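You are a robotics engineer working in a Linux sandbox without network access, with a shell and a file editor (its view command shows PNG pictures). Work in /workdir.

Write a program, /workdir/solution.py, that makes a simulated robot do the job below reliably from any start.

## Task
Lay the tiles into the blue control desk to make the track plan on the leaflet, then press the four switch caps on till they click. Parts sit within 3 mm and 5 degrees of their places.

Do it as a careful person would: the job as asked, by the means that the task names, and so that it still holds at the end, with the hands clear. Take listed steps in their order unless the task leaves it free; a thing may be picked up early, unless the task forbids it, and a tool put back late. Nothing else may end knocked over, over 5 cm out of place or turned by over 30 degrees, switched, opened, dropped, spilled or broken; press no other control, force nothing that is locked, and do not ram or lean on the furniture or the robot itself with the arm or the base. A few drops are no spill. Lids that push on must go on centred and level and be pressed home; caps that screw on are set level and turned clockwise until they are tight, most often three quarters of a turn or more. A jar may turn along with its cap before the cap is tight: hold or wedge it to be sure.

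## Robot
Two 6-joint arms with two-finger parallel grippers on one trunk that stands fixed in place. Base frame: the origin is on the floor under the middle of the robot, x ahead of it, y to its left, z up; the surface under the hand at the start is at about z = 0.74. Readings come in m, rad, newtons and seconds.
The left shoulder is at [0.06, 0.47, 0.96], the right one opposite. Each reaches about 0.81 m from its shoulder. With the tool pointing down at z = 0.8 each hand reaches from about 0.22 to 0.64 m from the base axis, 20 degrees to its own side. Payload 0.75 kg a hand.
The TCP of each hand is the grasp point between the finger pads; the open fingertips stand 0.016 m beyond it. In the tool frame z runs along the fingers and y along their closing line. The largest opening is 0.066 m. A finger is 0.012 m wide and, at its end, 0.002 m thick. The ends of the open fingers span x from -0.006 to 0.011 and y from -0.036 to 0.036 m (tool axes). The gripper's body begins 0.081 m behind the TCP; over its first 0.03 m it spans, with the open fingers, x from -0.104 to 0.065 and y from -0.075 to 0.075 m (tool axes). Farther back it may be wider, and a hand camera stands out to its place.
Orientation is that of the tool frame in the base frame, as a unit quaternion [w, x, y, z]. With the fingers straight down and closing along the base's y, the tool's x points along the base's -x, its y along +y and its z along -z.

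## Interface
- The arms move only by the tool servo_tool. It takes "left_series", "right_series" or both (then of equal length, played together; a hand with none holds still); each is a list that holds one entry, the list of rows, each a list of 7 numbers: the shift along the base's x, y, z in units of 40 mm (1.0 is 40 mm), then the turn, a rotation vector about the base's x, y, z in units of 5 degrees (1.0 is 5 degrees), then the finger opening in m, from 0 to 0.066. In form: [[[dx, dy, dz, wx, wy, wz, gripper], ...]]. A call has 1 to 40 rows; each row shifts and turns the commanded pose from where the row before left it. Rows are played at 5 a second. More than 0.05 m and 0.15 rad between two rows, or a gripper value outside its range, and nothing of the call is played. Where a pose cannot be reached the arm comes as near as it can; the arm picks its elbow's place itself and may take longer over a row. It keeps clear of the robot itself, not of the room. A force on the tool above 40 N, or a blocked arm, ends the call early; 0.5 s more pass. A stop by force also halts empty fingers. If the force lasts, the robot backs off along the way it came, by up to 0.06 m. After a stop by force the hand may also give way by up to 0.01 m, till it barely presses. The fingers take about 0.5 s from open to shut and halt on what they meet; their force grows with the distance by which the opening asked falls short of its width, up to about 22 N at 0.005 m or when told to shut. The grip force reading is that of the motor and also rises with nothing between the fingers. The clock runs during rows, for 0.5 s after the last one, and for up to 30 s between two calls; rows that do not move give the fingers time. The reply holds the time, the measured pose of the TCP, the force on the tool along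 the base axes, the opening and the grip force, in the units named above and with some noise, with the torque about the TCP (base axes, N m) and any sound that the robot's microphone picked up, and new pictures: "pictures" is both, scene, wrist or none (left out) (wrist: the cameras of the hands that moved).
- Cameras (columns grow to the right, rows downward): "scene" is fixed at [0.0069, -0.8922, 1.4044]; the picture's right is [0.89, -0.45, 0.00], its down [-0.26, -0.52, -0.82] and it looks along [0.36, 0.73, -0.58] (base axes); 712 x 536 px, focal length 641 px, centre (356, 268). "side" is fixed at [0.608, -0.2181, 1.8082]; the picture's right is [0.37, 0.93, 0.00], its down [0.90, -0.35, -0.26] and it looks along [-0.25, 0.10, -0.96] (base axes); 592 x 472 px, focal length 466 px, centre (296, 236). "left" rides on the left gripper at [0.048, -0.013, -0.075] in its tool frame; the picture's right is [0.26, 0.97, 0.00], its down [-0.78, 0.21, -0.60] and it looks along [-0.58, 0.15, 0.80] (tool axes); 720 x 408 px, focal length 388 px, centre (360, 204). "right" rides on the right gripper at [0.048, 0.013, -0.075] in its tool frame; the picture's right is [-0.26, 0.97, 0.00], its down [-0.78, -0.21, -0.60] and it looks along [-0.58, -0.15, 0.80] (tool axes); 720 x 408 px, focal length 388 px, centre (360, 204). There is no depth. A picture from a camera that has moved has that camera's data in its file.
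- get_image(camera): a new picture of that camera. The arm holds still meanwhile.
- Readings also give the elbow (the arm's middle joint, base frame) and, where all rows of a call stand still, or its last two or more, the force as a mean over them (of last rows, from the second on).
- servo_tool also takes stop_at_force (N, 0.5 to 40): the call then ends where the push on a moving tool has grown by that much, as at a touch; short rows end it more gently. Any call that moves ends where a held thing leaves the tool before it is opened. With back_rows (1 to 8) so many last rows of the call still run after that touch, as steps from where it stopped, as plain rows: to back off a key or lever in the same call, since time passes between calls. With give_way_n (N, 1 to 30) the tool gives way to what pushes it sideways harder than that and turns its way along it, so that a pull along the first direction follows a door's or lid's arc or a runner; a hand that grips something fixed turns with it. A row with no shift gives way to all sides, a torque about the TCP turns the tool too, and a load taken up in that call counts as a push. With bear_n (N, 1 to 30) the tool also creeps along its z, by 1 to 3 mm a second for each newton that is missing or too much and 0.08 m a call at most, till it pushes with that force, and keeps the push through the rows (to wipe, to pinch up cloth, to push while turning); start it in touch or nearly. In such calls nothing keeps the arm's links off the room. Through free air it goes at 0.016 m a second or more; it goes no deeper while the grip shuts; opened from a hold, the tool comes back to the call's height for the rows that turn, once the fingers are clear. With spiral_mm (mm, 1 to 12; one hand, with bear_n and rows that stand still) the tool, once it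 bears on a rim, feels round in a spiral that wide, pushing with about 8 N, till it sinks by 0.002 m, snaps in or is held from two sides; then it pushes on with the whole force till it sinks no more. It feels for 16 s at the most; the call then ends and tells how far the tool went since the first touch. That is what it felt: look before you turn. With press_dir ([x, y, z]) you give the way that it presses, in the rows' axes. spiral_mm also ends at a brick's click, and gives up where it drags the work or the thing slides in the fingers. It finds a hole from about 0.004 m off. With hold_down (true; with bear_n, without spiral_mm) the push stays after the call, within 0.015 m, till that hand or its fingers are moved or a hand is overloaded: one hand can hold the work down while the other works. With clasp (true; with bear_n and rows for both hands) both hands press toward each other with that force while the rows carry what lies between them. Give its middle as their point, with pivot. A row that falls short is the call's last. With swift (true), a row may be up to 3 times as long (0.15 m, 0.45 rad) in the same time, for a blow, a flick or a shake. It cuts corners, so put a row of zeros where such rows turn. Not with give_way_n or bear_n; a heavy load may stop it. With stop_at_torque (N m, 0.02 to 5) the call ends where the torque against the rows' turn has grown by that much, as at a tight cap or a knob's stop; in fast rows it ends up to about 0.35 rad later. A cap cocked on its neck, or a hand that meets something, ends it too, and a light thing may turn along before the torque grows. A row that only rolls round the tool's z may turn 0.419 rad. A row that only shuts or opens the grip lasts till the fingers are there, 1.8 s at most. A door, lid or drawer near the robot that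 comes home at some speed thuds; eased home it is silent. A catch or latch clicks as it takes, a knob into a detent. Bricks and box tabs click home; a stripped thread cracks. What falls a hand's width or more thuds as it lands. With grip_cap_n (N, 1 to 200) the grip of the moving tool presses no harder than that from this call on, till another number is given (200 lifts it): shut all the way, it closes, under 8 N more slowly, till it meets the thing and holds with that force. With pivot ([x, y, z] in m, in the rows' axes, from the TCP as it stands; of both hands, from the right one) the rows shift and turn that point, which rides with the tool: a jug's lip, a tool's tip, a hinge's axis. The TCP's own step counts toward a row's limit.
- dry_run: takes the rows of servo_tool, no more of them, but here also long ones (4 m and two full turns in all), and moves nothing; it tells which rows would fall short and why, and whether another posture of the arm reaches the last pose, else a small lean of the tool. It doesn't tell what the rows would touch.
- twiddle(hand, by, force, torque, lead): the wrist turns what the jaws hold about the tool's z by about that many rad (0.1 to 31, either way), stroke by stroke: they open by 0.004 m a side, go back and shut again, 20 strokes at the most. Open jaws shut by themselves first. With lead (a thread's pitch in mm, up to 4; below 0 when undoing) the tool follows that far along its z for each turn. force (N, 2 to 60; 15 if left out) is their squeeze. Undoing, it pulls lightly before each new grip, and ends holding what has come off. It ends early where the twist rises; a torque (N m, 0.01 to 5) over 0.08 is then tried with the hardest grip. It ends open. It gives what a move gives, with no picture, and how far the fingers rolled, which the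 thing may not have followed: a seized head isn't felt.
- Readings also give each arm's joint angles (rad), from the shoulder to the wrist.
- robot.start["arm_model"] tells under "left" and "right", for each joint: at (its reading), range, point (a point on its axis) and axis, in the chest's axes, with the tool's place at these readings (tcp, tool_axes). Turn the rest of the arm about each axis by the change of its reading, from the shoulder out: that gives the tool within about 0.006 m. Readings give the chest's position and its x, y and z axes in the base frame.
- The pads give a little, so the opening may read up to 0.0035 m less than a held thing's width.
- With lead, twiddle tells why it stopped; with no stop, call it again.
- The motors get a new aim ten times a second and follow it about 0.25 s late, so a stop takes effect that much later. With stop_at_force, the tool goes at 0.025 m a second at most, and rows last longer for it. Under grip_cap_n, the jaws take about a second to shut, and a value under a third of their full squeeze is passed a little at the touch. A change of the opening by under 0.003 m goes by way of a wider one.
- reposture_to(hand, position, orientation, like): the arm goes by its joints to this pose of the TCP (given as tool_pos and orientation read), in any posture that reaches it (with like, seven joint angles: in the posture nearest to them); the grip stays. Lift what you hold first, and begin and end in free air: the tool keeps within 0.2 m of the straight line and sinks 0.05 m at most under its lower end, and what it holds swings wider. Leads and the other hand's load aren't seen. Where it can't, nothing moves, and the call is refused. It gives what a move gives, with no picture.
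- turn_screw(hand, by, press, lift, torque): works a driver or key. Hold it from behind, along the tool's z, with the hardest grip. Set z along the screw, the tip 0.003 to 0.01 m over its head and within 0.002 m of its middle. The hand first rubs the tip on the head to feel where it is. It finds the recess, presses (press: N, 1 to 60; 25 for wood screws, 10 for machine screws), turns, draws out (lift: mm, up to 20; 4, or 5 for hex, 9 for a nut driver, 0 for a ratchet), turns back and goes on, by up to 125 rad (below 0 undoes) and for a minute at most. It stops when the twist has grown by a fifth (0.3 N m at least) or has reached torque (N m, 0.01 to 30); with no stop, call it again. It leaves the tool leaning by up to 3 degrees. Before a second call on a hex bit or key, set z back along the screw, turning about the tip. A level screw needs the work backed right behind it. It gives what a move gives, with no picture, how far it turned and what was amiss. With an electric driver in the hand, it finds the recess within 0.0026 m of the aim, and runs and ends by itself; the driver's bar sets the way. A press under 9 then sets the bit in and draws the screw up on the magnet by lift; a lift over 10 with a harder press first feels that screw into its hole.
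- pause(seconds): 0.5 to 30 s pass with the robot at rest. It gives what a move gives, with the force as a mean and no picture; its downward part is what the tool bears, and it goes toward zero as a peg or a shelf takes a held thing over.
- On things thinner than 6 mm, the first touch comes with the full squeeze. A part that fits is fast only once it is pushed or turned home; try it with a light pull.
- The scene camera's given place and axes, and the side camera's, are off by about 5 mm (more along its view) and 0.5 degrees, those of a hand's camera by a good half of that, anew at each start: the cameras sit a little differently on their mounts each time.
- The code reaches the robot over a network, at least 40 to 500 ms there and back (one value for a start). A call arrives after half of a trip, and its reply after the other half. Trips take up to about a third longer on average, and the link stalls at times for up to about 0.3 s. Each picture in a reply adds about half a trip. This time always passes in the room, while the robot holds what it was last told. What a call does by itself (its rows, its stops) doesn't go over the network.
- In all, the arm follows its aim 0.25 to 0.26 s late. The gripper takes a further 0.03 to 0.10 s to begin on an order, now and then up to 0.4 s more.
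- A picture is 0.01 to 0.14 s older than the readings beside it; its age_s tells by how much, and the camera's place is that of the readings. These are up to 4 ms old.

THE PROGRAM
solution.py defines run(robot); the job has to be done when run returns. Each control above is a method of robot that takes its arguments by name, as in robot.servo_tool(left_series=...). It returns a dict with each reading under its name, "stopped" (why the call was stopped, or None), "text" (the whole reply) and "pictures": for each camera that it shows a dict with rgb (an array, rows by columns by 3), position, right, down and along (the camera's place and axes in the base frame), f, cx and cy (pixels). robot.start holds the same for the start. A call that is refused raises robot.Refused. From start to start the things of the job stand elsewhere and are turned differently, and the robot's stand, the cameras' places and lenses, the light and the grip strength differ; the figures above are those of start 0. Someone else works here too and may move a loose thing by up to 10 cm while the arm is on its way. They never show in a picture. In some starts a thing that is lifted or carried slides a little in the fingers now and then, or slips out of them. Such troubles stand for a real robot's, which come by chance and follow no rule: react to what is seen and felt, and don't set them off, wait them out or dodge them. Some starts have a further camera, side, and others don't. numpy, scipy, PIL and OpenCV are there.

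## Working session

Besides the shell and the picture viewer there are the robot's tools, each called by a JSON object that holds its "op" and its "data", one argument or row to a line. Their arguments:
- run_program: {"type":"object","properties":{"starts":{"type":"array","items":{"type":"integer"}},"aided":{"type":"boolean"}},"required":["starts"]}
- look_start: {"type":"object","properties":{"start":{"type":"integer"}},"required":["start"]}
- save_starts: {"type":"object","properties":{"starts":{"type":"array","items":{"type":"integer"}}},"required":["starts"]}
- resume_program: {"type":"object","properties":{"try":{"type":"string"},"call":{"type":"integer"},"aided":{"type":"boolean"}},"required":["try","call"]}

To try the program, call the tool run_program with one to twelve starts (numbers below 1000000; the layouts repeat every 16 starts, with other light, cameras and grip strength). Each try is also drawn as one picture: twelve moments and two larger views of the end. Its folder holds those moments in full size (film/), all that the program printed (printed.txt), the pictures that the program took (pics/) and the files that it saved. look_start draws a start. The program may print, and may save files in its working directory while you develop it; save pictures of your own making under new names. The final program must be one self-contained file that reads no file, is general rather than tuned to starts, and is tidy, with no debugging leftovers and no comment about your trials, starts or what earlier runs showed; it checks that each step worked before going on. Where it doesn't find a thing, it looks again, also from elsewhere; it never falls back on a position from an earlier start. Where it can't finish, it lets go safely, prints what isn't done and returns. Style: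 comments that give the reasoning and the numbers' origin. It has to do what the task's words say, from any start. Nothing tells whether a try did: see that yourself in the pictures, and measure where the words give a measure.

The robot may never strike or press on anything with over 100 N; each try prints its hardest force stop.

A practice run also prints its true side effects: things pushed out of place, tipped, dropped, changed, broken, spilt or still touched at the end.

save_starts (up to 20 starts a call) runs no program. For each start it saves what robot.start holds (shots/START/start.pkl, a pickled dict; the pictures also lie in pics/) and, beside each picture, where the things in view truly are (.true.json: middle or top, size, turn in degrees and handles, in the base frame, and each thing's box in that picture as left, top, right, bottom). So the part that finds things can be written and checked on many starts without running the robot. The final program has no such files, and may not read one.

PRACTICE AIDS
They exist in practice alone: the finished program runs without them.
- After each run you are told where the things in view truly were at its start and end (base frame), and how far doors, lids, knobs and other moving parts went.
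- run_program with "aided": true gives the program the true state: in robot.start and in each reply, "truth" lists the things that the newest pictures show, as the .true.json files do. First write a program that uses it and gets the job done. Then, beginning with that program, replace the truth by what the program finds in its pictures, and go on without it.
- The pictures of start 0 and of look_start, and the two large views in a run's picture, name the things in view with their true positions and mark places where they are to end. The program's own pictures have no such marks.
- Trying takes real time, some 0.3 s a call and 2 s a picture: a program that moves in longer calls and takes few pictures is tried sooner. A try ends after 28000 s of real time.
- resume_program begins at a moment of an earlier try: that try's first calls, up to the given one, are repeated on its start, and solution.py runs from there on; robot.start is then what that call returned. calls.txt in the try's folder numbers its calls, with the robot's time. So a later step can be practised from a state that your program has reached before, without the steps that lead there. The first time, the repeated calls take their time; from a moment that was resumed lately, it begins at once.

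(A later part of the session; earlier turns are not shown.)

View /workdir/v/m_scene0.png

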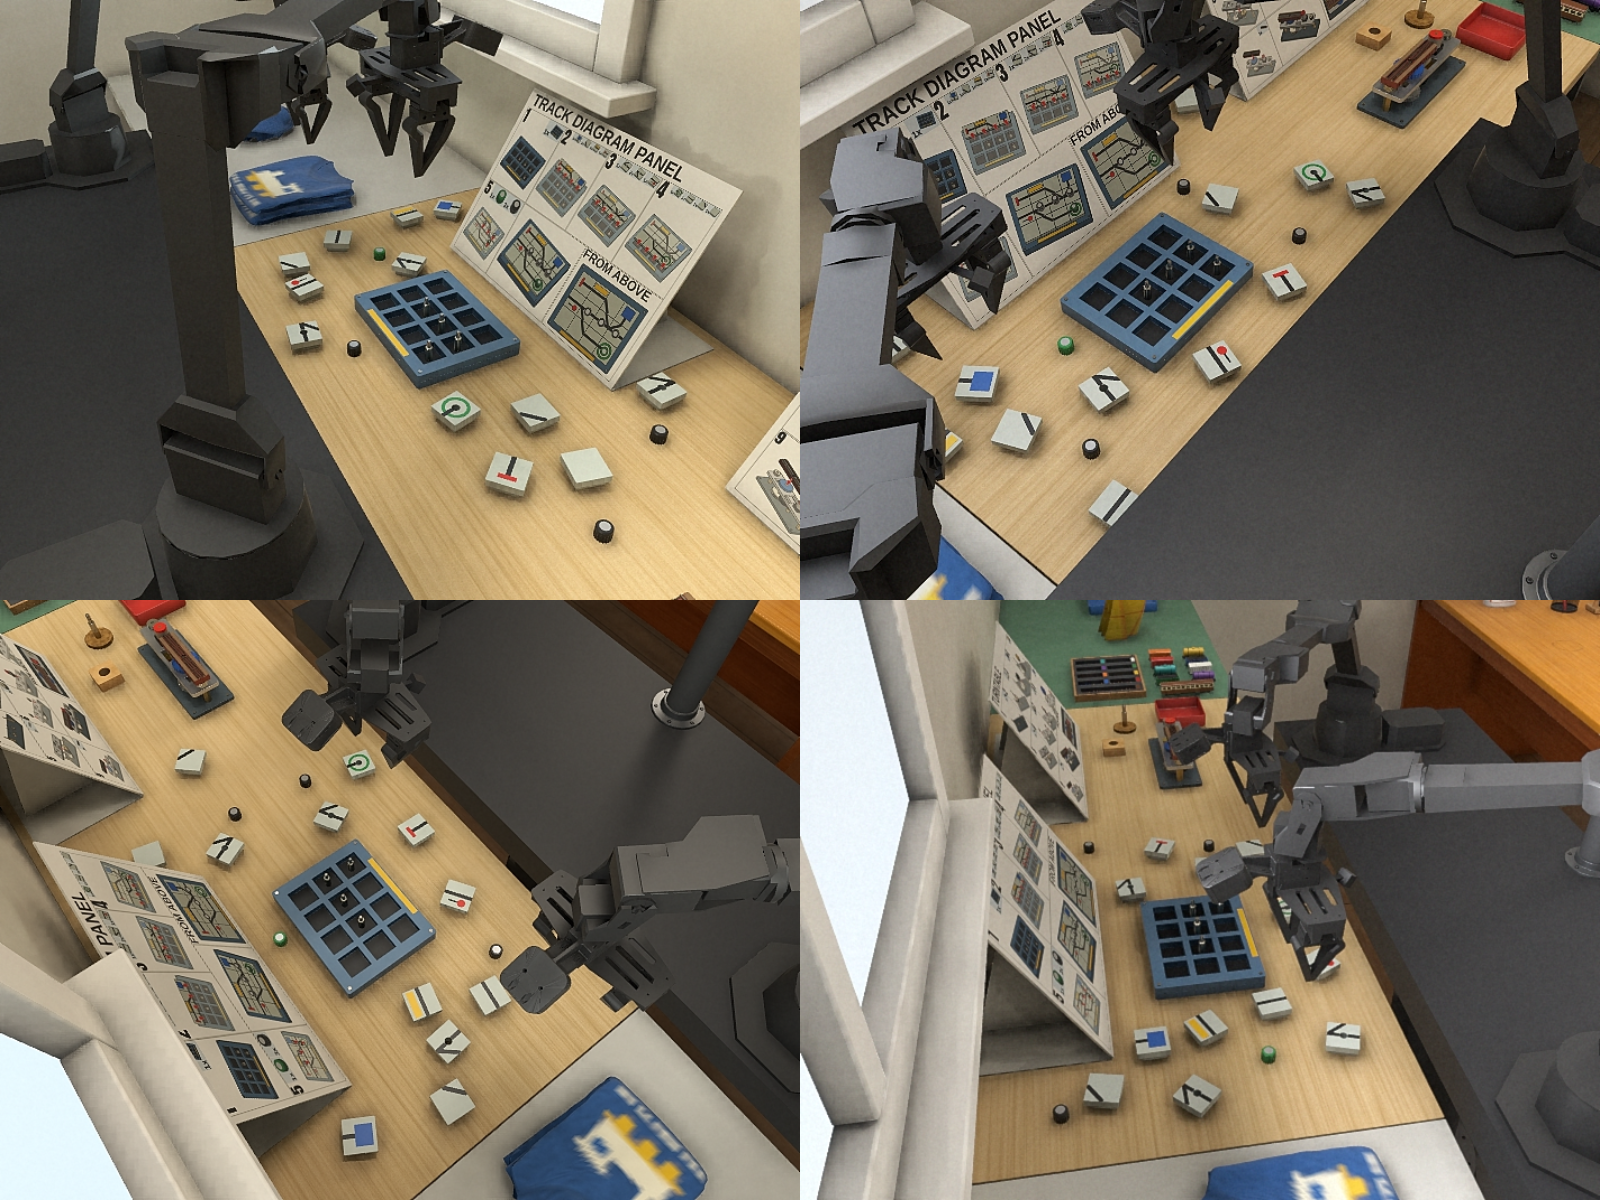

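View /workdir/v/m_scene1.png

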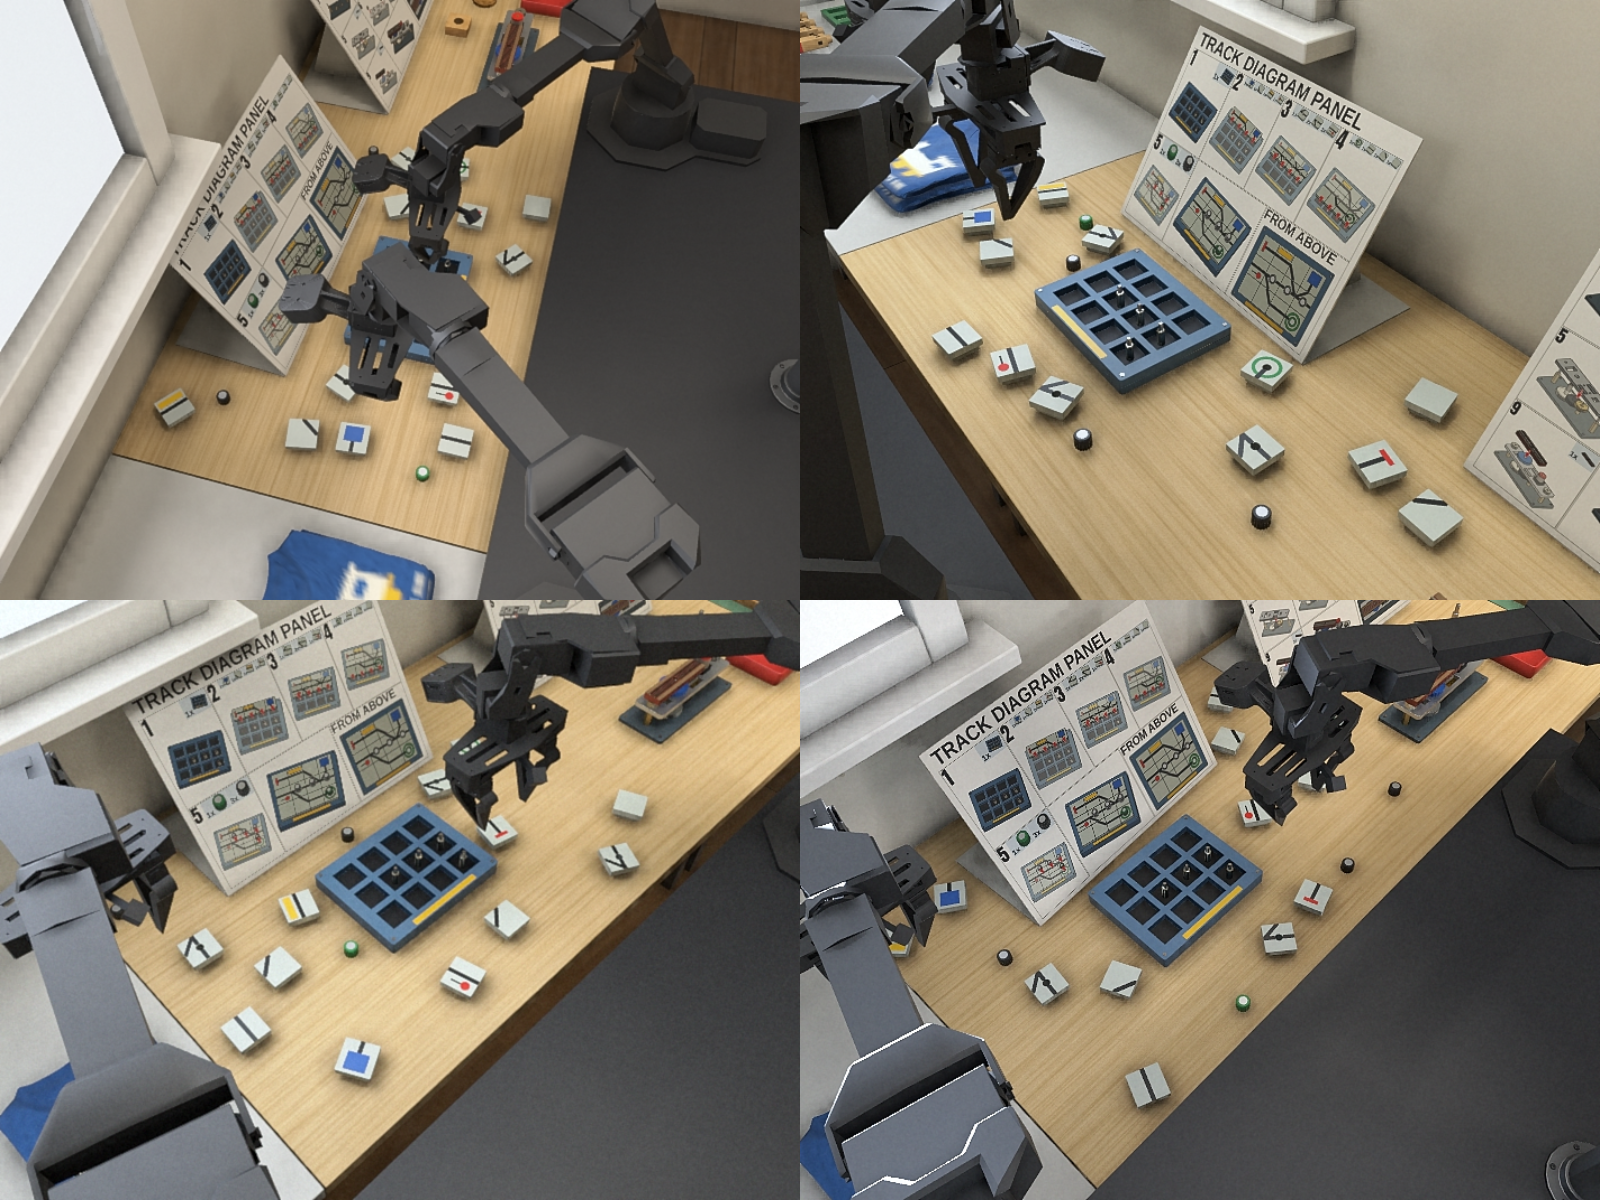

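View /workdir/v/m_scene2.png

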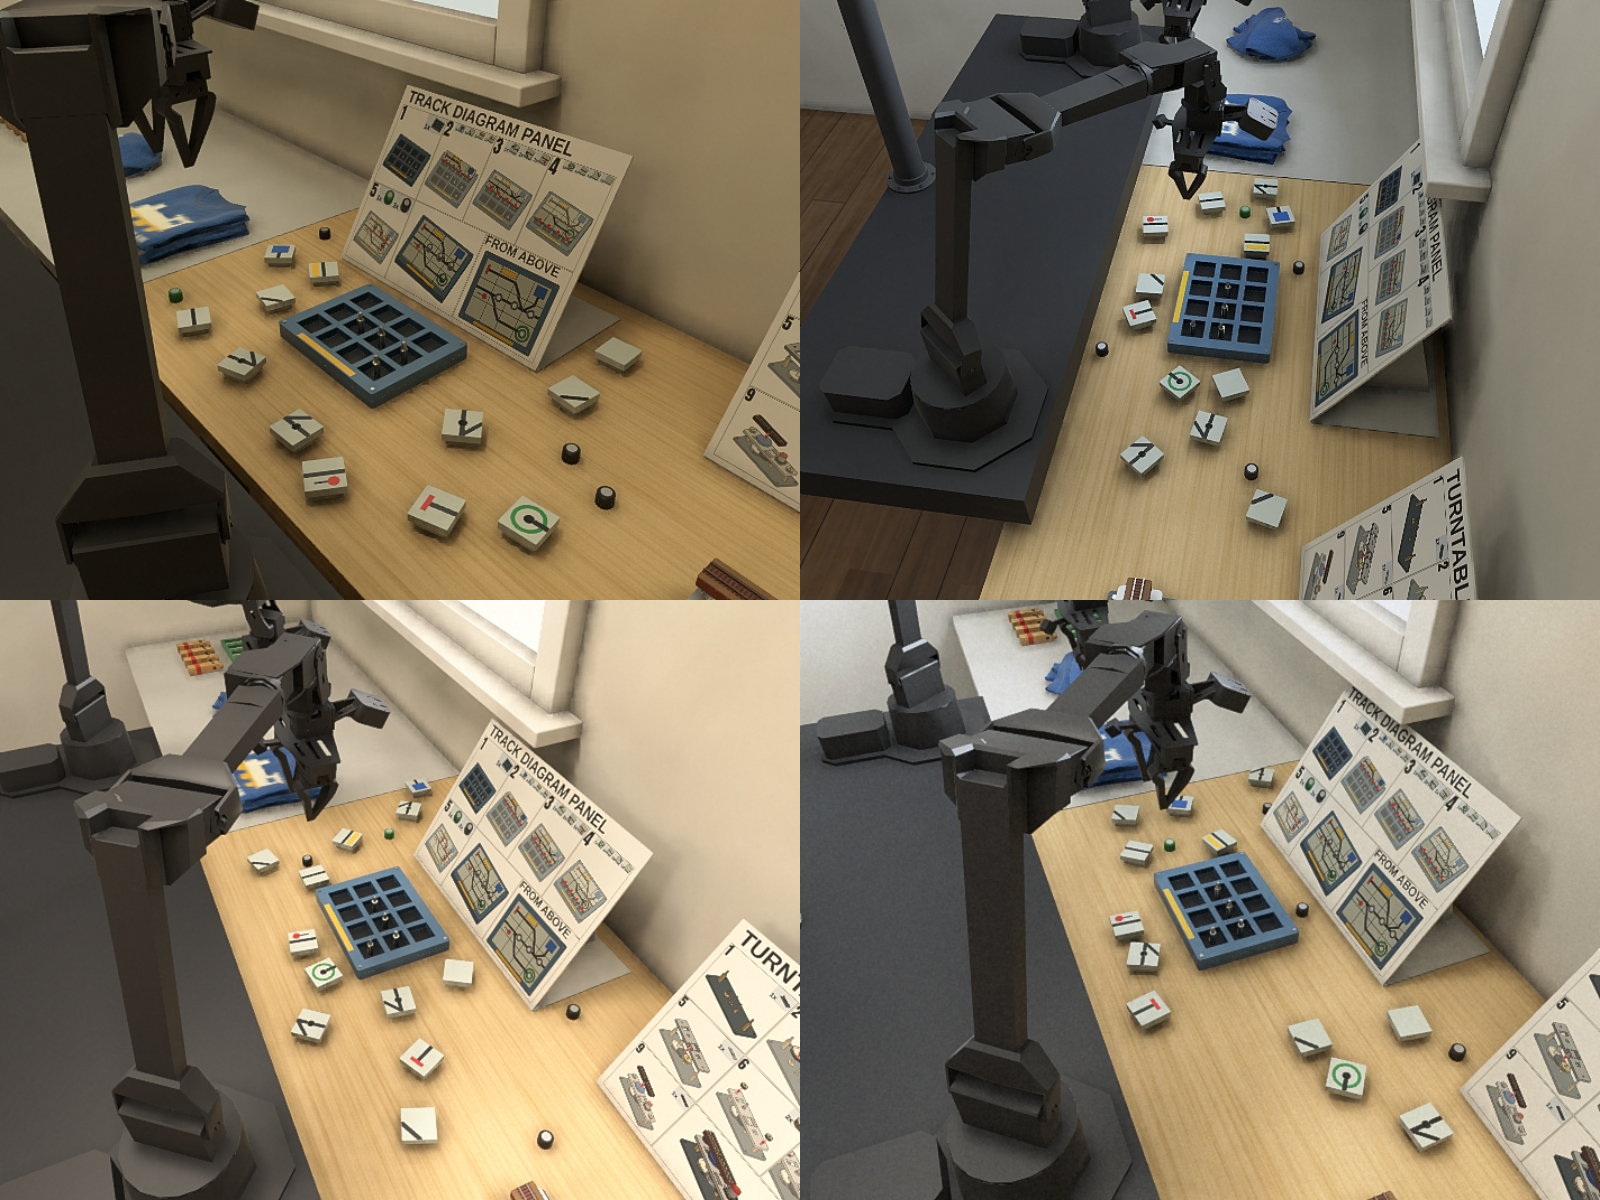

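View /workdir/v/m_scene3.png

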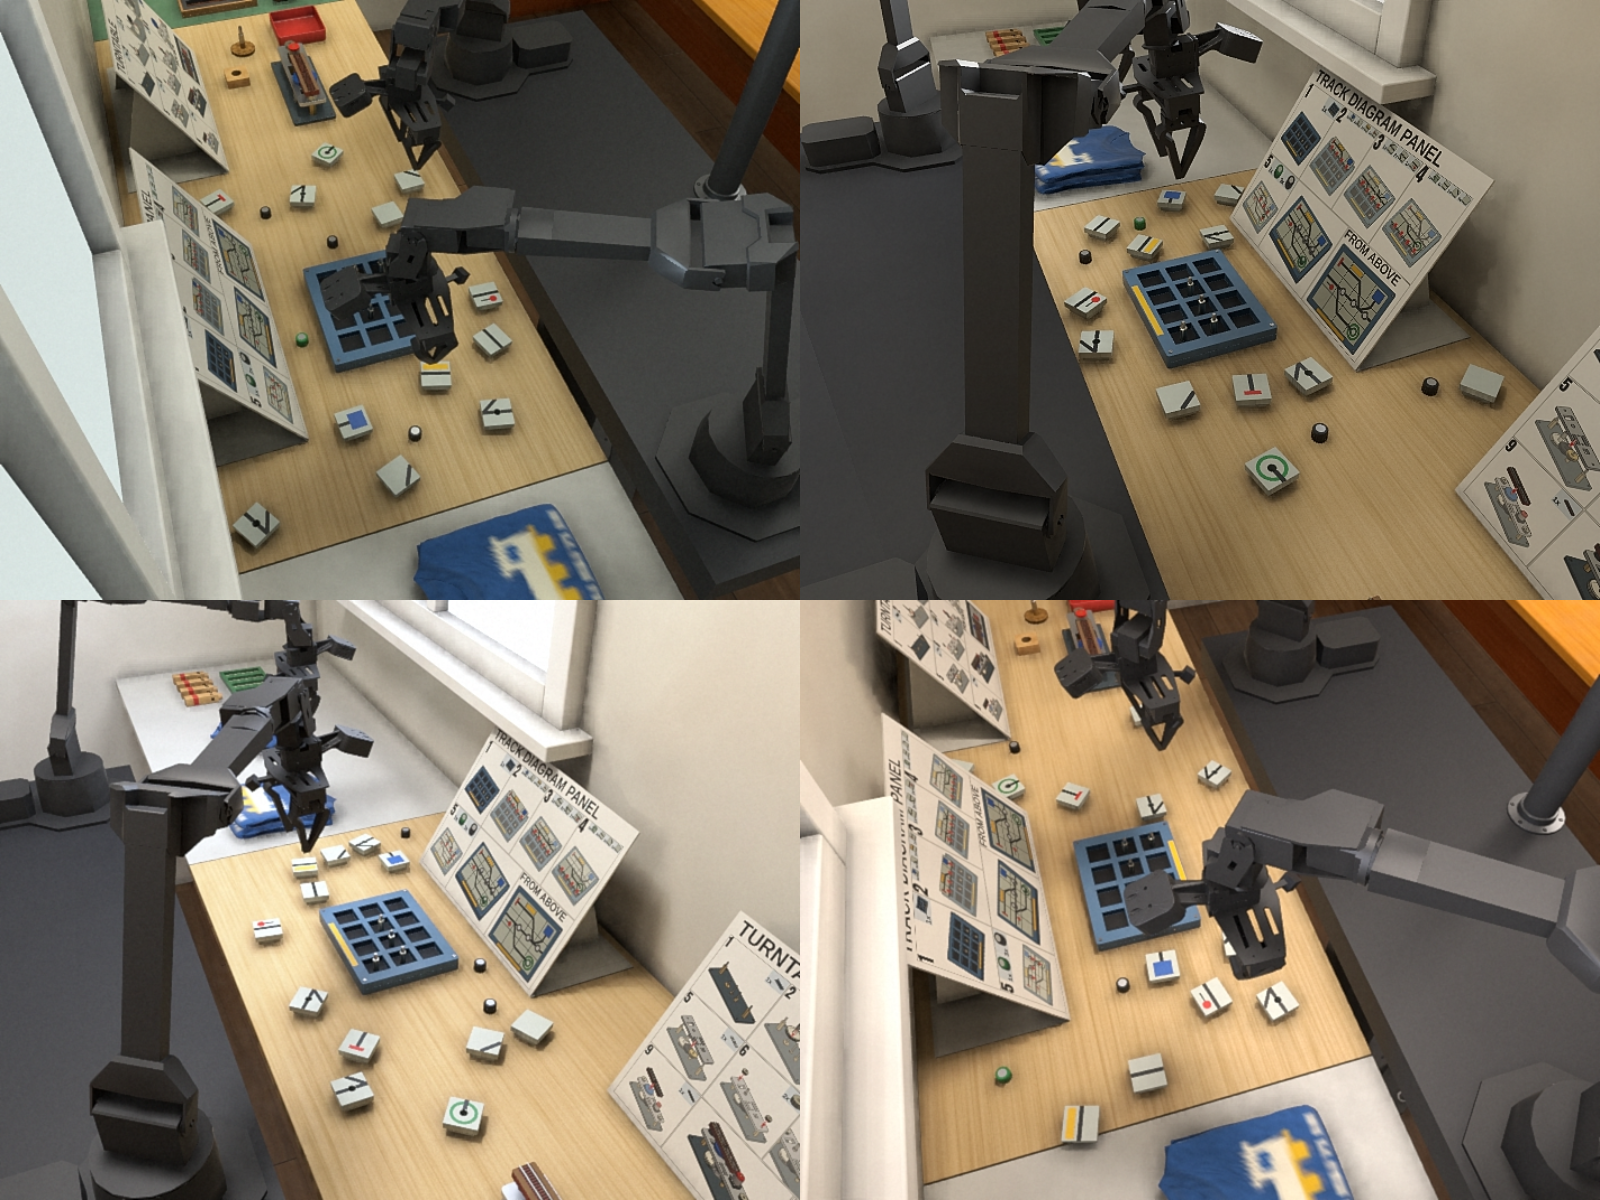

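```bash
cd /workdir && cat > tt.py <<'E'
import json,glob,pickle
import numpy as np
def truth(s):
    d={}
    for f in glob.glob(f'shots/{s}/pics/*.true.json'):
        for t in json.load(open(f))['things']:
            d[(t['name'],tuple(t['centre']))]=t
    return list(d.values())
if __name__=='__main__':
  for s in range(16):
    T=truth(s)
    st=pickle.load(open(f'shots/{s}/start.pkl','rb'))
    print(s,len(T),'z',T[0]['foot_top_z'],'L',st['left_tool_pos'],'R',st['right_tool_pos'],st['chest position'],st['arm_model']['left']['point'][1],st['arm_model']['right']['point'][1])
    print('   ',' '.join('%s(%.2f,%.2f)'%(t['name'][:4]+t['name'][-1],*t['centre'][:2]) for t in sorted(T,key=lambda t:t['name'])))
E
python3 tt.py
```

```text
0 16 z [0.74, 0.762] L [0.3413, 0.088, 0.9987] R [0.3568, -0.2173, 1.0674] [0.0001, -0.0, 0.9601] [0.06, 0.47, 0.0] [0.06, -0.47, 0.0]
    blacp(0.31,-0.15) blacp(0.42,-0.56) blacp(0.58,-0.47) blane(0.46,-0.48) buffe(0.37,-0.45) curve(0.46,-0.38) curve(0.31,0.09) engie(0.63,0.14) greep(0.45,0.07) mirre(0.25,-0.10) plate(0.55,0.15) poine(0.63,-0.42) poine(0.48,0.01) signe(0.30,0.02) strae(0.40,0.13) turne(0.37,-0.33)
1 16 z [0.74, 0.762] L [0.37, 0.1926, 0.9929] R [0.3356, -0.1072, 1.0379] [-0.0, -0.0002, 0.96] [0.06, 0.47, 0.0] [0.06, -0.47, 0.0]
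    blacp(0.29,0.13) blacp(0.29,-0.31) blacp(0.49,-0.28) blane(0.61,-0.45) buffe(0.26,-0.22) curve(0.42,-0.29) curve(0.37,0.17) engie(0.46,0.15) greep(0.42,0.04) mirre(0.33,0.07) plate(0.43,0.24) poine(0.26,-0.44) poine(0.59,0.18) signe(0.25,-0.05) strae(0.21,0.17) turne(0.34,-0.42)
2 16 z [0.74, 0.762] L [0.3329, 0.2522, 1.0166] R [0.3345, -0.1109, 1.0371] [-0.0, 0.0002, 0.9601] [0.06, 0.47, 0.0] [0.06, -0.47, 0.0]
    blacp(0.30,0.13) blacp(0.35,-0.32) blacp(0.48,-0.34) blane(0.64,-0.34) buffe(0.26,-0.12) curve(0.49,-0.47) curve(0.49,0.26) engie(0.62,0.22) greep(0.55,-0.09) mirre(0.36,-0.23) plate(0.44,0.12) poine(0.53,-0.28) poine(0.45,0.19) signe(0.28,0.02) strae(0.35,0.17) turne(0.26,-0.29)
3 16 z [0.74, 0.762] L [0.3737, 0.3107, 0.9954] R [0.3506, -0.0269, 0.9776] [-0.0, -0.0, 0.9601] [0.06, 0.47, 0.0] [0.06, -0.47, 0.0]
    blacp(0.66,0.29) blacp(0.37,-0.28) blacp(0.59,-0.32) blane(0.39,-0.20) buffe(0.46,-0.28) curve(0.30,-0.25) curve(0.60,0.27) engie(0.53,0.20) greep(0.38,0.24) mirre(0.27,0.23) plate(0.46,0.18) poine(0.53,-0.16) poine(0.49,0.30) signe(0.26,0.08) strae(0.35,0.15) turne(0.28,-0.06)
4 16 z [0.74, 0.762] L [0.3412, 0.2411, 1.0479] R [0.3495, -0.0421, 0.9545] [0.0001, -0.0002, 0.9599] [0.06, 0.47, 0.0] [0.06, -0.47, 0.0]
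    blacp(0.62,0.19) blacp(0.38,-0.23) blacp(0.54,-0.36) blane(0.22,-0.30) buffe(0.32,-0.25) curve(0.46,-0.24) curve(0.48,0.22) engie(0.40,0.21) greep(0.29,0.23) mirre(0.23,-0.17) plate(0.68,0.23) poine(0.47,-0.35) poine(0.44,0.12) signe(0.29,0.10) strae(0.26,0.18) turne(0.38,-0.35)
5 16 z [0.74, 0.762] L [0.3289, 0.126, 1.0143] R [0.3225, -0.143, 1.0185] [-0.0, -0.0001, 0.9599] [0.06, 0.47, 0.0] [0.06, -0.47, 0.0]
    blacp(0.49,0.04) blacp(0.33,-0.25) blacp(0.42,-0.44) blane(0.68,-0.44) buffe(0.56,-0.47) curve(0.55,-0.55) curve(0.41,0.12) engie(0.42,0.21) greep(0.55,0.12) mirre(0.33,-0.18) plate(0.55,0.21) poine(0.47,-0.38) poine(0.55,0.06) signe(0.32,-0.10) strae(0.28,-0.02) turne(0.56,-0.29)
6 16 z [0.74, 0.762] L [0.4343, 0.3551, 1.0569] R [0.3469, -0.0628, 0.9972] [0.0001, -0.0001, 0.9599] [0.06, 0.47, 0.0] [0.06, -0.47, 0.0]
    blacp(0.72,0.28) blacp(0.64,-0.38) blacp(0.60,-0.05) blane(0.34,-0.40) buffe(0.45,-0.21) curve(0.33,-0.10) curve(0.49,0.18) engie(0.32,0.19) greep(0.45,0.09) mirre(0.29,-0.30) plate(0.54,0.10) poine(0.58,-0.22) poine(0.58,0.24) signe(0.31,0.02) strae(0.44,0.27) turne(0.60,-0.31)
7 16 z [0.74, 0.762] L [0.4658, 0.3781, 1.0105] R [0.2808, -0.063, 1.0384] [0.0001, -0.0001, 0.9601] [0.06, 0.47, 0.0] [0.06, -0.47, 0.0]
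    blacp(0.53,0.25) blacp(0.31,-0.40) blacp(0.27,-0.22) blane(0.42,-0.32) buffe(0.27,-0.13) curve(0.58,-0.28) curve(0.38,0.16) engie(0.67,0.24) greep(0.23,0.07) mirre(0.26,-0.04) plate(0.66,0.34) poine(0.66,-0.35) poine(0.45,0.24) signe(0.45,-0.20) strae(0.24,0.24) turne(0.48,-0.43)
8 16 z [0.74, 0.762] L [0.2739, 0.0917, 1.0611] R [0.2629, -0.1195, 1.0823] [-0.0001, -0.0001, 0.9599] [0.06, 0.47, 0.0] [0.06, -0.47, 0.0]
    blacp(0.63,0.16) blacp(0.50,-0.54) blacp(0.52,-0.47) blane(0.71,-0.40) buffe(0.34,-0.44) curve(0.60,-0.41) curve(0.44,0.02) engie(0.52,0.13) greep(0.34,0.14) mirre(0.30,-0.24) plate(0.54,0.04) poine(0.45,-0.37) poine(0.32,-0.09) signe(0.28,-0.33) strae(0.32,0.05) turne(0.40,-0.51)
9 16 z [0.74, 0.762] L [0.2739, 0.0921, 1.0809] R [0.3266, -0.1329, 1.0057] [-0.0001, -0.0, 0.9601] [0.06, 0.47, 0.0] [0.06, -0.47, 0.0]
    blacp(0.50,-0.04) blacp(0.46,-0.47) blacp(0.20,-0.27) blane(0.41,-0.32) buffe(0.24,-0.20) curve(0.48,-0.53) curve(0.25,-0.13) engie(0.46,0.08) greep(0.39,0.10) mirre(0.39,-0.41) plate(0.42,0.00) poine(0.30,-0.47) poine(0.42,0.16) signe(0.23,0.02) strae(0.33,0.10) turne(0.33,-0.33)
10 16 z [0.74, 0.762] L [0.3612, 0.2094, 1.0222] R [0.3275, -0.131, 1.0529] [0.0001, 0.0001, 0.9599] [0.06, 0.47, 0.0] [0.06, -0.47, 0.0]
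    blacp(0.37,0.10) blacp(0.63,-0.41) blacp(0.47,-0.56) blane(0.50,-0.27) buffe(0.38,-0.39) curve(0.33,-0.48) curve(0.29,0.13) engie(0.67,0.24) greep(0.55,0.12) mirre(0.39,-0.29) plate(0.46,0.13) poine(0.25,-0.27) poine(0.62,0.17) signe(0.29,-0.11) strae(0.36,0.05) turne(0.30,-0.19)
11 16 z [0.74, 0.762] L [0.313, 0.1648, 1.0588] R [0.3308, -0.1214, 1.0195] [0.0001, -0.0002, 0.9602] [0.06, 0.47, 0.0] [0.06, -0.47, 0.0]
    blacp(0.62,0.12) blacp(0.62,-0.47) blacp(0.55,-0.15) blane(0.58,-0.41) buffe(0.26,-0.26) curve(0.44,-0.39) curve(0.36,0.19) engie(0.47,0.18) greep(0.41,0.08) mirre(0.28,-0.17) plate(0.49,0.05) poine(0.51,-0.55) poine(0.65,0.22) signe(0.28,-0.09) strae(0.35,0.07) turne(0.46,-0.46)
12 16 z [0.74, 0.762] L [0.4341, 0.2492, 0.9974] R [0.3442, -0.075, 1.0198] [0.0003, 0.0, 0.9601] [0.06, 0.47, 0.0] [0.06, -0.47, 0.0]
    blacp(0.44,0.24) blacp(0.45,-0.17) blacp(0.55,-0.28) blane(0.34,-0.20) buffe(0.63,-0.33) curve(0.27,-0.28) curve(0.48,0.31) engie(0.52,0.20) greep(0.55,0.02) mirre(0.31,0.26) plate(0.37,0.16) poine(0.47,-0.30) poine(0.69,0.32) signe(0.24,0.04) strae(0.26,0.12) turne(0.40,-0.40)
13 16 z [0.74, 0.762] L [0.3496, 0.2286, 1.0099] R [0.3375, -0.0997, 1.0285] [-0.0001, 0.0002, 0.9599] [0.06, 0.47, 0.0] [0.06, -0.47, 0.0]
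    blacp(0.26,0.13) blacp(0.61,-0.33) blacp(0.43,-0.34) blane(0.67,-0.35) buffe(0.39,-0.25) curve(0.29,-0.23) curve(0.56,0.22) engie(0.46,0.24) greep(0.38,0.20) mirre(0.22,-0.09) plate(0.36,0.12) poine(0.47,-0.26) poine(0.48,0.10) signe(0.23,0.01) strae(0.31,0.20) turne(0.35,-0.38)
14 16 z [0.74, 0.762] L [0.4782, 0.3591, 0.9909] R [0.3394, -0.0936, 1.0128] [-0.0001, -0.0001, 0.96] [0.06, 0.47, 0.0] [0.06, -0.47, 0.0]
    blacp(0.66,0.26) blacp(0.57,-0.26) blacp(0.60,-0.17) blane(0.60,-0.33) buffe(0.35,-0.27) curve(0.52,-0.34) curve(0.49,0.22) engie(0.59,0.16) greep(0.45,0.28) mirre(0.32,-0.16) plate(0.42,0.20) poine(0.32,-0.35) poine(0.56,0.24) signe(0.31,0.04) strae(0.42,0.12) turne(0.43,-0.44)
15 16 z [0.74, 0.762] L [0.3677, 0.1976, 1.0126] R [0.3747, -0.1833, 1.0043] [0.0001, 0.0, 0.96] [0.06, 0.47, 0.0] [0.06, -0.47, 0.0]
    blacp(0.49,0.07) blacp(0.58,-0.49) blacp(0.30,-0.11) blane(0.69,-0.44) buffe(0.50,-0.32) curve(0.33,-0.50) curve(0.31,0.05) engie(0.43,0.06) greep(0.68,0.16) mirre(0.24,-0.30) plate(0.59,0.26) poine(0.37,-0.26) poine(0.28,0.16) signe(0.38,0.13) strae(0.49,0.21) turne(0.61,-0.38)
```

```bash
cd /workdir
cat > base.py <<'E'
import numpy as np, pickle
from scipy.spatial.transform import Rotation as Rot
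DOWN=np.array([[-1.,0,0],[0,1,0],[0,0,-1]])
def q2R(q): return Rot.from_quat([q[1],q[2],q[3],q[0]]).as_matrix()
def rz(a): return Rot.from_euler('z',a,degrees=True).as_matrix()
def ry(a): return Rot.from_euler('y',a,degrees=True).as_matrix()
def rx(a): return Rot.from_euler('x',a,degrees=True).as_matrix()
LOG=[]
class Arm:
    def __init__(s,robot,h):
        s.r=robot;s.h=h;s.last=robot.start
        s.p=np.array(robot.start[h+'_tool_pos']);s.R=q2R(robot.start[h+'_orientation']);s.g=robot.start[h+'_gripper_width']
    def pos(s): return np.array(s.last[s.h+'_tool_pos'])
    def rot(s): return q2R(s.last[s.h+'_orientation'])
    def go(s,p=None,R=None,g=None,pic=None,step=0.03,hold=0,tag='',**kw):
        p=s.p if p is None else np.array(p,float); R=s.R if R is None else R
        if g is not None: s.g=g
        d=p-s.p; w=Rot.from_matrix(R@s.R.T).as_rotvec()
        n=int(max(1,np.ceil(np.linalg.norm(d)/step),np.ceil(np.linalg.norm(w)/0.13)))
        rows=[[*map(float,d/n/0.04),*map(float,np.degrees(w)/n/5),float(s.g)]]*n+[[0,0,0,0,0,0,float(s.g)]]*hold
        if pic: kw['pictures']=pic
        r=s.r.servo_tool(**{s.h+'_series':[rows]},**kw)
        s.p=p;s.R=R;s.last=r
        print(tag,s.h,'t',r['time_s'],'cmd',p.round(4),'err',((s.pos()-p)*1000).round(1),'rot',np.degrees(Rot.from_matrix(s.rot()@R.T).as_rotvec()).round(1),'F',r[s.h+'_wrist_force'],'w',r[s.h+'_gripper_width'],r['stopped'])
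        LOG.append(dict(tag=tag,h=s.h,p=p,R=R,r=r))
        return r
def dump(): pickle.dump(LOG,open('log.pkl','wb'))
E
cat > e1.py <<'E'
def run(robot):
    a=Arm(robot,'right'); b=Arm(robot,'left')
    b.go([0.3,0.3,1.05],DOWN)
    r=a.go([0.40,-0.17,0.95],DOWN,pic='both',tag='desk')
    print(r['text']); print(r.keys()); print(r.get('truth'))
    a.go(tag='null')
    a.go(tag='null')
    a.go([0.43,-0.17,0.87],DOWN,pic='wrist',tag='desk2')
    a.go([0.43,-0.17,0.82],DOWN,pic='wrist',tag='desk3')
    a.go([0.43,-0.17,0.93],ry(33)@rz(15)@DOWN,pic='wrist',tag='desktop')
    a.go([0.50,-0.29,0.88],ry(-20)@rz(15)@DOWN,pic='wrist',tag='leaf1')
    a.go([0.50,-0.17,0.88],pic='wrist',tag='leaf2')
    a.go([0.50,-0.05,0.88],pic='wrist',tag='leaf3')
    a.go([0.55,-0.10,0.98],pic='wrist',tag='leaf4')
    a.go([0.55,-0.25,0.98],pic='wrist',tag='leaf5')
    a.go([0.37,-0.331,0.9],DOWN)
    a.go([0.37,-0.331,0.81],rz(12)@DOWN,pic='wrist',tag='tile')
    a.go(g=0.045,hold=3,pic='wrist',tag='g45')
    a.go(g=0.02,hold=3,pic='wrist',tag='g20')
    a.go(g=0.0,hold=3,pic='wrist',tag='g0')
    a.go([0.38,-0.36,0.9],rz(-75)@DOWN,g=0.066)
    a.go([0.38,-0.40,0.82],rz(-90)@ry(-25)@rz(15)@DOWN,pic='both',tag='low')
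    dump()
E
cat base.py e1.py > solution.py
```

```text
(no output)
```

{"op": "run_program", "data": {
  "starts": [0],
  "aided": true
}}

```text
start 0: the program ran to its end; ended at 32 s after 19 calls; force stops 0; side effects: none; picture: runs/002_start0/film.png
truly, at the start (base frame, m): buffer stop tile middle [0.372, -0.448, 0.751], turned -139.0 degrees; platform tile middle [0.55, 0.155, 0.751], turned 4.0 degrees; curve tile middle [0.458, -0.379, 0.751], turned 88.0 degrees; engine shed tile middle [0.632, 0.145, 0.751], turned 136.0 degrees; signal tile middle [0.297, 0.02, 0.751], turned -169.0 degrees; points tile middle [0.629, -0.421, 0.751], turned -179.0 degrees; points tile middle [0.478, 0.006, 0.751], turned -49.0 degrees; mirrored points tile middle [0.253, -0.096, 0.751], turned -100.0 degrees; blank tile middle [0.456, -0.481, 0.751], turned 76.0 degrees; curve tile middle [0.307, 0.094, 0.751], turned 80.0 degrees; straight tile middle [0.403, 0.134, 0.751], turned -120.0 degrees; turntable tile middle [0.37, -0.331, 0.751], turned 12.0 degrees; black switch cap middle [0.309, -0.148, 0.748], turned -178.0 degrees; black switch cap middle [0.422, -0.556, 0.748], turned 11.0 degrees; black switch cap middle [0.577, -0.474, 0.748], turned 151.0 degrees; green switch cap middle [0.452, 0.068, 0.748], turned -103.0 degrees
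truly, at the end (base frame, m): buffer stop tile middle [0.372, -0.448, 0.751], turned -139.0 degrees; platform tile middle [0.55, 0.155, 0.751], turned 4.0 degrees; curve tile middle [0.458, -0.379, 0.751], turned 88.0 degrees; engine shed tile middle [0.632, 0.145, 0.751], turned 136.0 degrees; signal tile middle [0.297, 0.02, 0.751], turned -169.0 degrees; points tile middle [0.629, -0.421, 0.751], turned -179.0 degrees; points tile middle [0.478, 0.006, 0.751], turned -49.0 degrees; mirrored points tile middle [0.253, -0.096, 0.751], turned -100.0 degrees; blank tile middle [0.456, -0.481, 0.751], turned 76.0 degrees; curve tile middle [0.307, 0.094, 0.751], turned 80.0 degrees; straight tile middle [0.403, 0.134, 0.751], turned -120.0 degrees; turntable tile middle [0.37, -0.331, 0.751], turned 12.0 degrees; black switch cap middle [0.309, -0.148, 0.748], turned -178.0 degrees; black switch cap middle [0.422, -0.556, 0.748], turned 11.0 degrees; black switch cap middle [0.577, -0.474, 0.748], turned 151.0 degrees; green switch cap middle [0.452, 0.068, 0.748], turned -103.0 degrees
 0.016], 'yaw': -178.0, 'tilt': 0, 'foot_top_z': [0.74, 0.756]}, {'name': 'black switch cap', 'centre': [0.422, -0.556, 0.748], 'size': [0.02, 0.02, 0.016], 'yaw': 11.0, 'tilt': 0, 'foot_top_z': [0.74, 0.756]}, {'name': 'black switch cap', 'centre': [0.577, -0.474, 0.748], 'size': [0.02, 0.02, 0.016], 'yaw': 151.0, 'tilt': 0, 'foot_top_z': [0.74, 0.756]}, {'name': 'green switch cap', 'centre': [0.452, 0.068, 0.748], 'size': [0.02, 0.02, 0.016], 'yaw': -103.0, 'tilt': 0, 'foot_top_z': [0.74, 0.756]}]
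null right t 4.9 cmd [ 0.4  -0.17  0.95] err [-1.4 -5.4  0.4] rot [-0.3  0.3 -0.1] F [-5.7, -4.8, -0.1] w 0.066 None
null right t 5.7 cmd [ 0.4  -0.17  0.95] err [-1.3 -5.3  0.4] rot [-0.3  0.3 -0.1] F [-5.7, -4.9, 0.1] w 0.066 None
desk2 right t 7.0 cmd [ 0.43 -0.17  0.87] err [-2.5  0.4  3.8] rot [ 0.1 -0.2  0. ] F [0.9, 1.4, 3.4] w 0.066 None
desk3 right t 8.1 cmd [ 0.43 -0.17  0.82] err [-3.3 -1.3  4. ] rot [ 0.2 -0.2  0. ] F [1.3, 2.1, 3.4] w 0.066 None
desktop right t 9.8 cmd [ 0.43 -0.17  0.93] err [-2.1  0.2 -1.5] rot [-0.1 -0.2 -0.7] F [-14.5, -8.3, -2.6] w 0.066 None
leaf1 right t 12.1 cmd [ 0.5  -0.29  0.88] err [-5.1  1.  -8.4] rot [-0.2  1.6  0.2] F [10.2, 5.7, -2.1] w 0.066 None
leaf2 right t 13.7 cmd [ 0.5  -0.17  0.88] err [-6.  -1.8 -1.6] rot [-0.1  0.6  0.5] F [-8.9, -6.2, 0.3] w 0.066 None
leaf3 right t 15.4 cmd [ 0.5  -0.05  0.88] err [-3.8 -2.5 -5. ] rot [-0.4  0.6  0.6] F [-10.9, -12.6, -1.3] w 0.066 None
leaf4 right t 17.1 cmd [ 0.55 -0.1   0.98] err [-1.1 -1.9 -4.9] rot [-0.4  0.4  0.2] F [-14.4, -12.7, -4.4] w 0.066 None
leaf5 right t 18.8 cmd [ 0.55 -0.25  0.98] err [  2.3  -0.2 -11.1] rot [-0.3  1.4 -0. ] F [13.1, 6.6, 1.8] w 0.066 None
 right t 21.3 cmd [ 0.37  -0.331  0.9  ] err [-0.4 -0.2 -0.7] rot [-0.1  0.6  0.5] F [8.2, 4.0, -0.9] w 0.066 None
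tile right t 22.5 cmd [ 0.37  -0.331  0.81 ] err [ 0.1 -1.   6. ] rot [ 0.7 -0.4 -0.1] F [2.3, 0.8, 3.7] w 0.066 None
g45 right t 24.2 cmd [ 0.37  -0.331  0.81 ] err [-0.6 -0.9  3.6] rot [ 0.6 -0.2 -0.1] F [-3.0, -1.2, 1.8] w 0.045 None
g20 right t 26.0 cmd [ 0.37  -0.331  0.81 ] err [-1.1 -0.4  3.5] rot [ 0.7 -0.   0.1] F [-0.1, -0.1, 3.2] w 0.02 None
g0 right t 27.7 cmd [ 0.37  -0.331  0.81 ] err [-0.9 -1.9  3.3] rot [ 0.5 -0.2 -0.1] F [-0.8, -1.3, 1.5] w 0.0 None
 right t 30.8 cmd [ 0.38 -0.36  0.9 ] err [-6.5 -0.2 -5.9] rot [-1.2  0.9  0.5] F [-0.2, 0.2, -5.9] w 0.066 None
low right t 32.3 cmd [ 0.38 -0.4   0.82] err [-0.6 -0.7  4.3] rot [-0.2 -0.5 -0.2] F [2.3, 0.5, 3.7] w 0.066 None
```

```bash
cd /workdir; ls runs/002_start0 runs/002_start0/pics runs/002_start0/film; head -c 2000 runs/002_start0/printed.txt; cat runs/002_start0/calls.txt | cut -c1-200 | head -5
```

```text
runs/002_start0:
calls.txt
film
film.png
log.pkl
pics
printed.txt
solution.py

runs/002_start0/film:
00_0s.png
01_4s.png
02_4s.png
03_10s.png
04_15s.png
05_15s.png
06_21s.png
07_21s.png
08_28s.png
09_32s.png
10_32s.png
11_32s.png

runs/002_start0/pics:
000_left.json
000_left.png
000_right.json
000_right.png
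000_scene.json
000_scene.png
000_side.json
000_side.png
002_right.json
002_right.png
002_scene.json
002_scene.png
005_right.json
005_right.png
006_right.json
006_right.png
007_right.json
007_right.png
009_right.json
009_right.png
010_right.json
010_right.png
011_right.json
011_right.png
013_right.json
013_right.png
014_right.json
014_right.png
017_right.json
017_right.png
018_right.json
018_right.png
019_right.json
019_right.png
020_right.json
020_right.png
023_right.json
023_right.png
023_scene.json
023_scene.png
 left t 2.2 cmd [0.3  0.3  1.05] err [ 2.8 -3.9  3. ] rot [-0.3  0.   0.2] F [6.5, -4.6, 2.4] w 0.066 None
desk right t 3.9 cmd [ 0.4  -0.17  0.95] err [-1.7 -5.7  0.9] rot [-0.3  0.5 -0.1] F [-6.5, -5.1, -0.6] w 0.066 None
time_s: 3.9
left_tool_pos: [0.3024, 0.2969, 1.0524]
left_orientation: [-0.001, -0.002, 1.0, -0.003]
left_wrist_force: [5.5, -4.2, 1.8]
left_wrist_torque: [-0.09, -0.21, -0.02]
left_gripper_width: 0.066
left_grip_force: 0.1
left_joint angles: [0.618, -0.202, 0.0, 1.819, 0.005, 1.524, 0.62]
left_elbow: [0.0582, 0.4712, 1.2659]
right_tool_pos: [0.3983, -0.1757, 0.9509]
right_orientation: [-0.004, 0.001, 1.0, -0.003]
right_wrist_force: [-6.5, -5.1, -0.6]
right_wrist_torque: [-0.15, 0.25, 0.0]
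right_gripper_width: 0.066
right_grip_force: 0.0
right_joint angles: [0.716, 0.349, 0.0, 1.461, 0.0, 1.34, 0.716]
right_elbow: [0.1801, -0.366, 1.2219]
right joints allow a turn about the tool's z of: [2.269, -3.665]
chest position: [0.0001, -0.0, 0.9601]
chest axes: [[1.0, 0.0, 0.0], [0.0, 1.0, 0.0], [0.0, 0.0, 1.0]]
dict_keys(['stopped', 'text', 'time_s', 'left_tool_pos', 'left_orientation', 'left_wrist_force', 'left_wrist_torque', 'left_gripper_width', 'left_grip_force', 'left_joint angles', 'left_elbow', 'right_tool_pos', 'right_orientation', 'right_wrist_force', 'right_wrist_torque', 'right_gripper_width', 'right_grip_force', 'right_joint angles', 'right_elbow', "right joints allow a turn about the tool's z of", 'chest position', 'chest axes', 'truth', 'pictures'])
[{'name': 'buffer stop tile', 'centre': [0.372, -0.448, 0.751], 'size': [0.045, 0.045, 0.022], 'yaw': -139.0, 'tilt': 0, 'foot_top_z': [0.74, 0.762]}, {'name': 'platform tile', 'centre': [0.55, 0.155, 0.751], 'size': [0.045, 0.045, 0.022], 'yaw': 4.0, 'tilt': 0, 'foot_top_z': [0.74, 0.762]}, {'name': 'curve tile', 'centre': [0.458, -0.379, 0.751], 'size': [0.045, 0.045, 0.022], 'yaw': 88.0, 'tilt': 0, 'foot_top_z': [0.74, 0.762]}, {'name': 'engine shed tile', 'centre': [0.632, 0.145, 0.751], 'siz1 2.2 s servo_tool
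2 3.9 s servo_tool
3 4.9 s servo_tool
4 5.7 s servo_tool
5 7.0 s servo_tool
```

```bash
cd /workdir && cat > mv.py <<'E'
import pickle,sys,cv2,numpy as np
def load(run): return pickle.load(open(f'runs/{run}/log.pkl','rb'))
def mosaic(ims,cols,out,scale=1.0):
    ims=[cv2.resize(i,None,fx=scale,fy=scale,interpolation=cv2.INTER_CUBIC if scale>1 else cv2.INTER_AREA) for i in ims]
    h=max(i.shape[0] for i in ims);w=max(i.shape[1] for i in ims)
    rows=(len(ims)+cols-1)//cols
    M=np.zeros((rows*h,cols*w,3),np.uint8)
    for k,i in enumerate(ims): M[k//cols*h:k//cols*h+i.shape[0],k%cols*w:k%cols*w+i.shape[1]]=i
    cv2.imwrite(out,M[...,::-1])
E
python3 -c "
from mv import *
L={l['tag']:l for l in load('002_start0')}
P=lambda t:L[t]['r']['pictures']['right']['rgb']
mosaic([P(t) for t in ['desk','desk2','desk3','desktop']],2,'v/a.png',1.2)
mosaic([P(t) for t in ['leaf1','leaf3','leaf4','leaf5']],2,'v/b.png',1.3)
mosaic([P(t) for t in ['tile','g45','g0','low']],2,'v/c.png',1.2)
"
```

```text
(no output)
```

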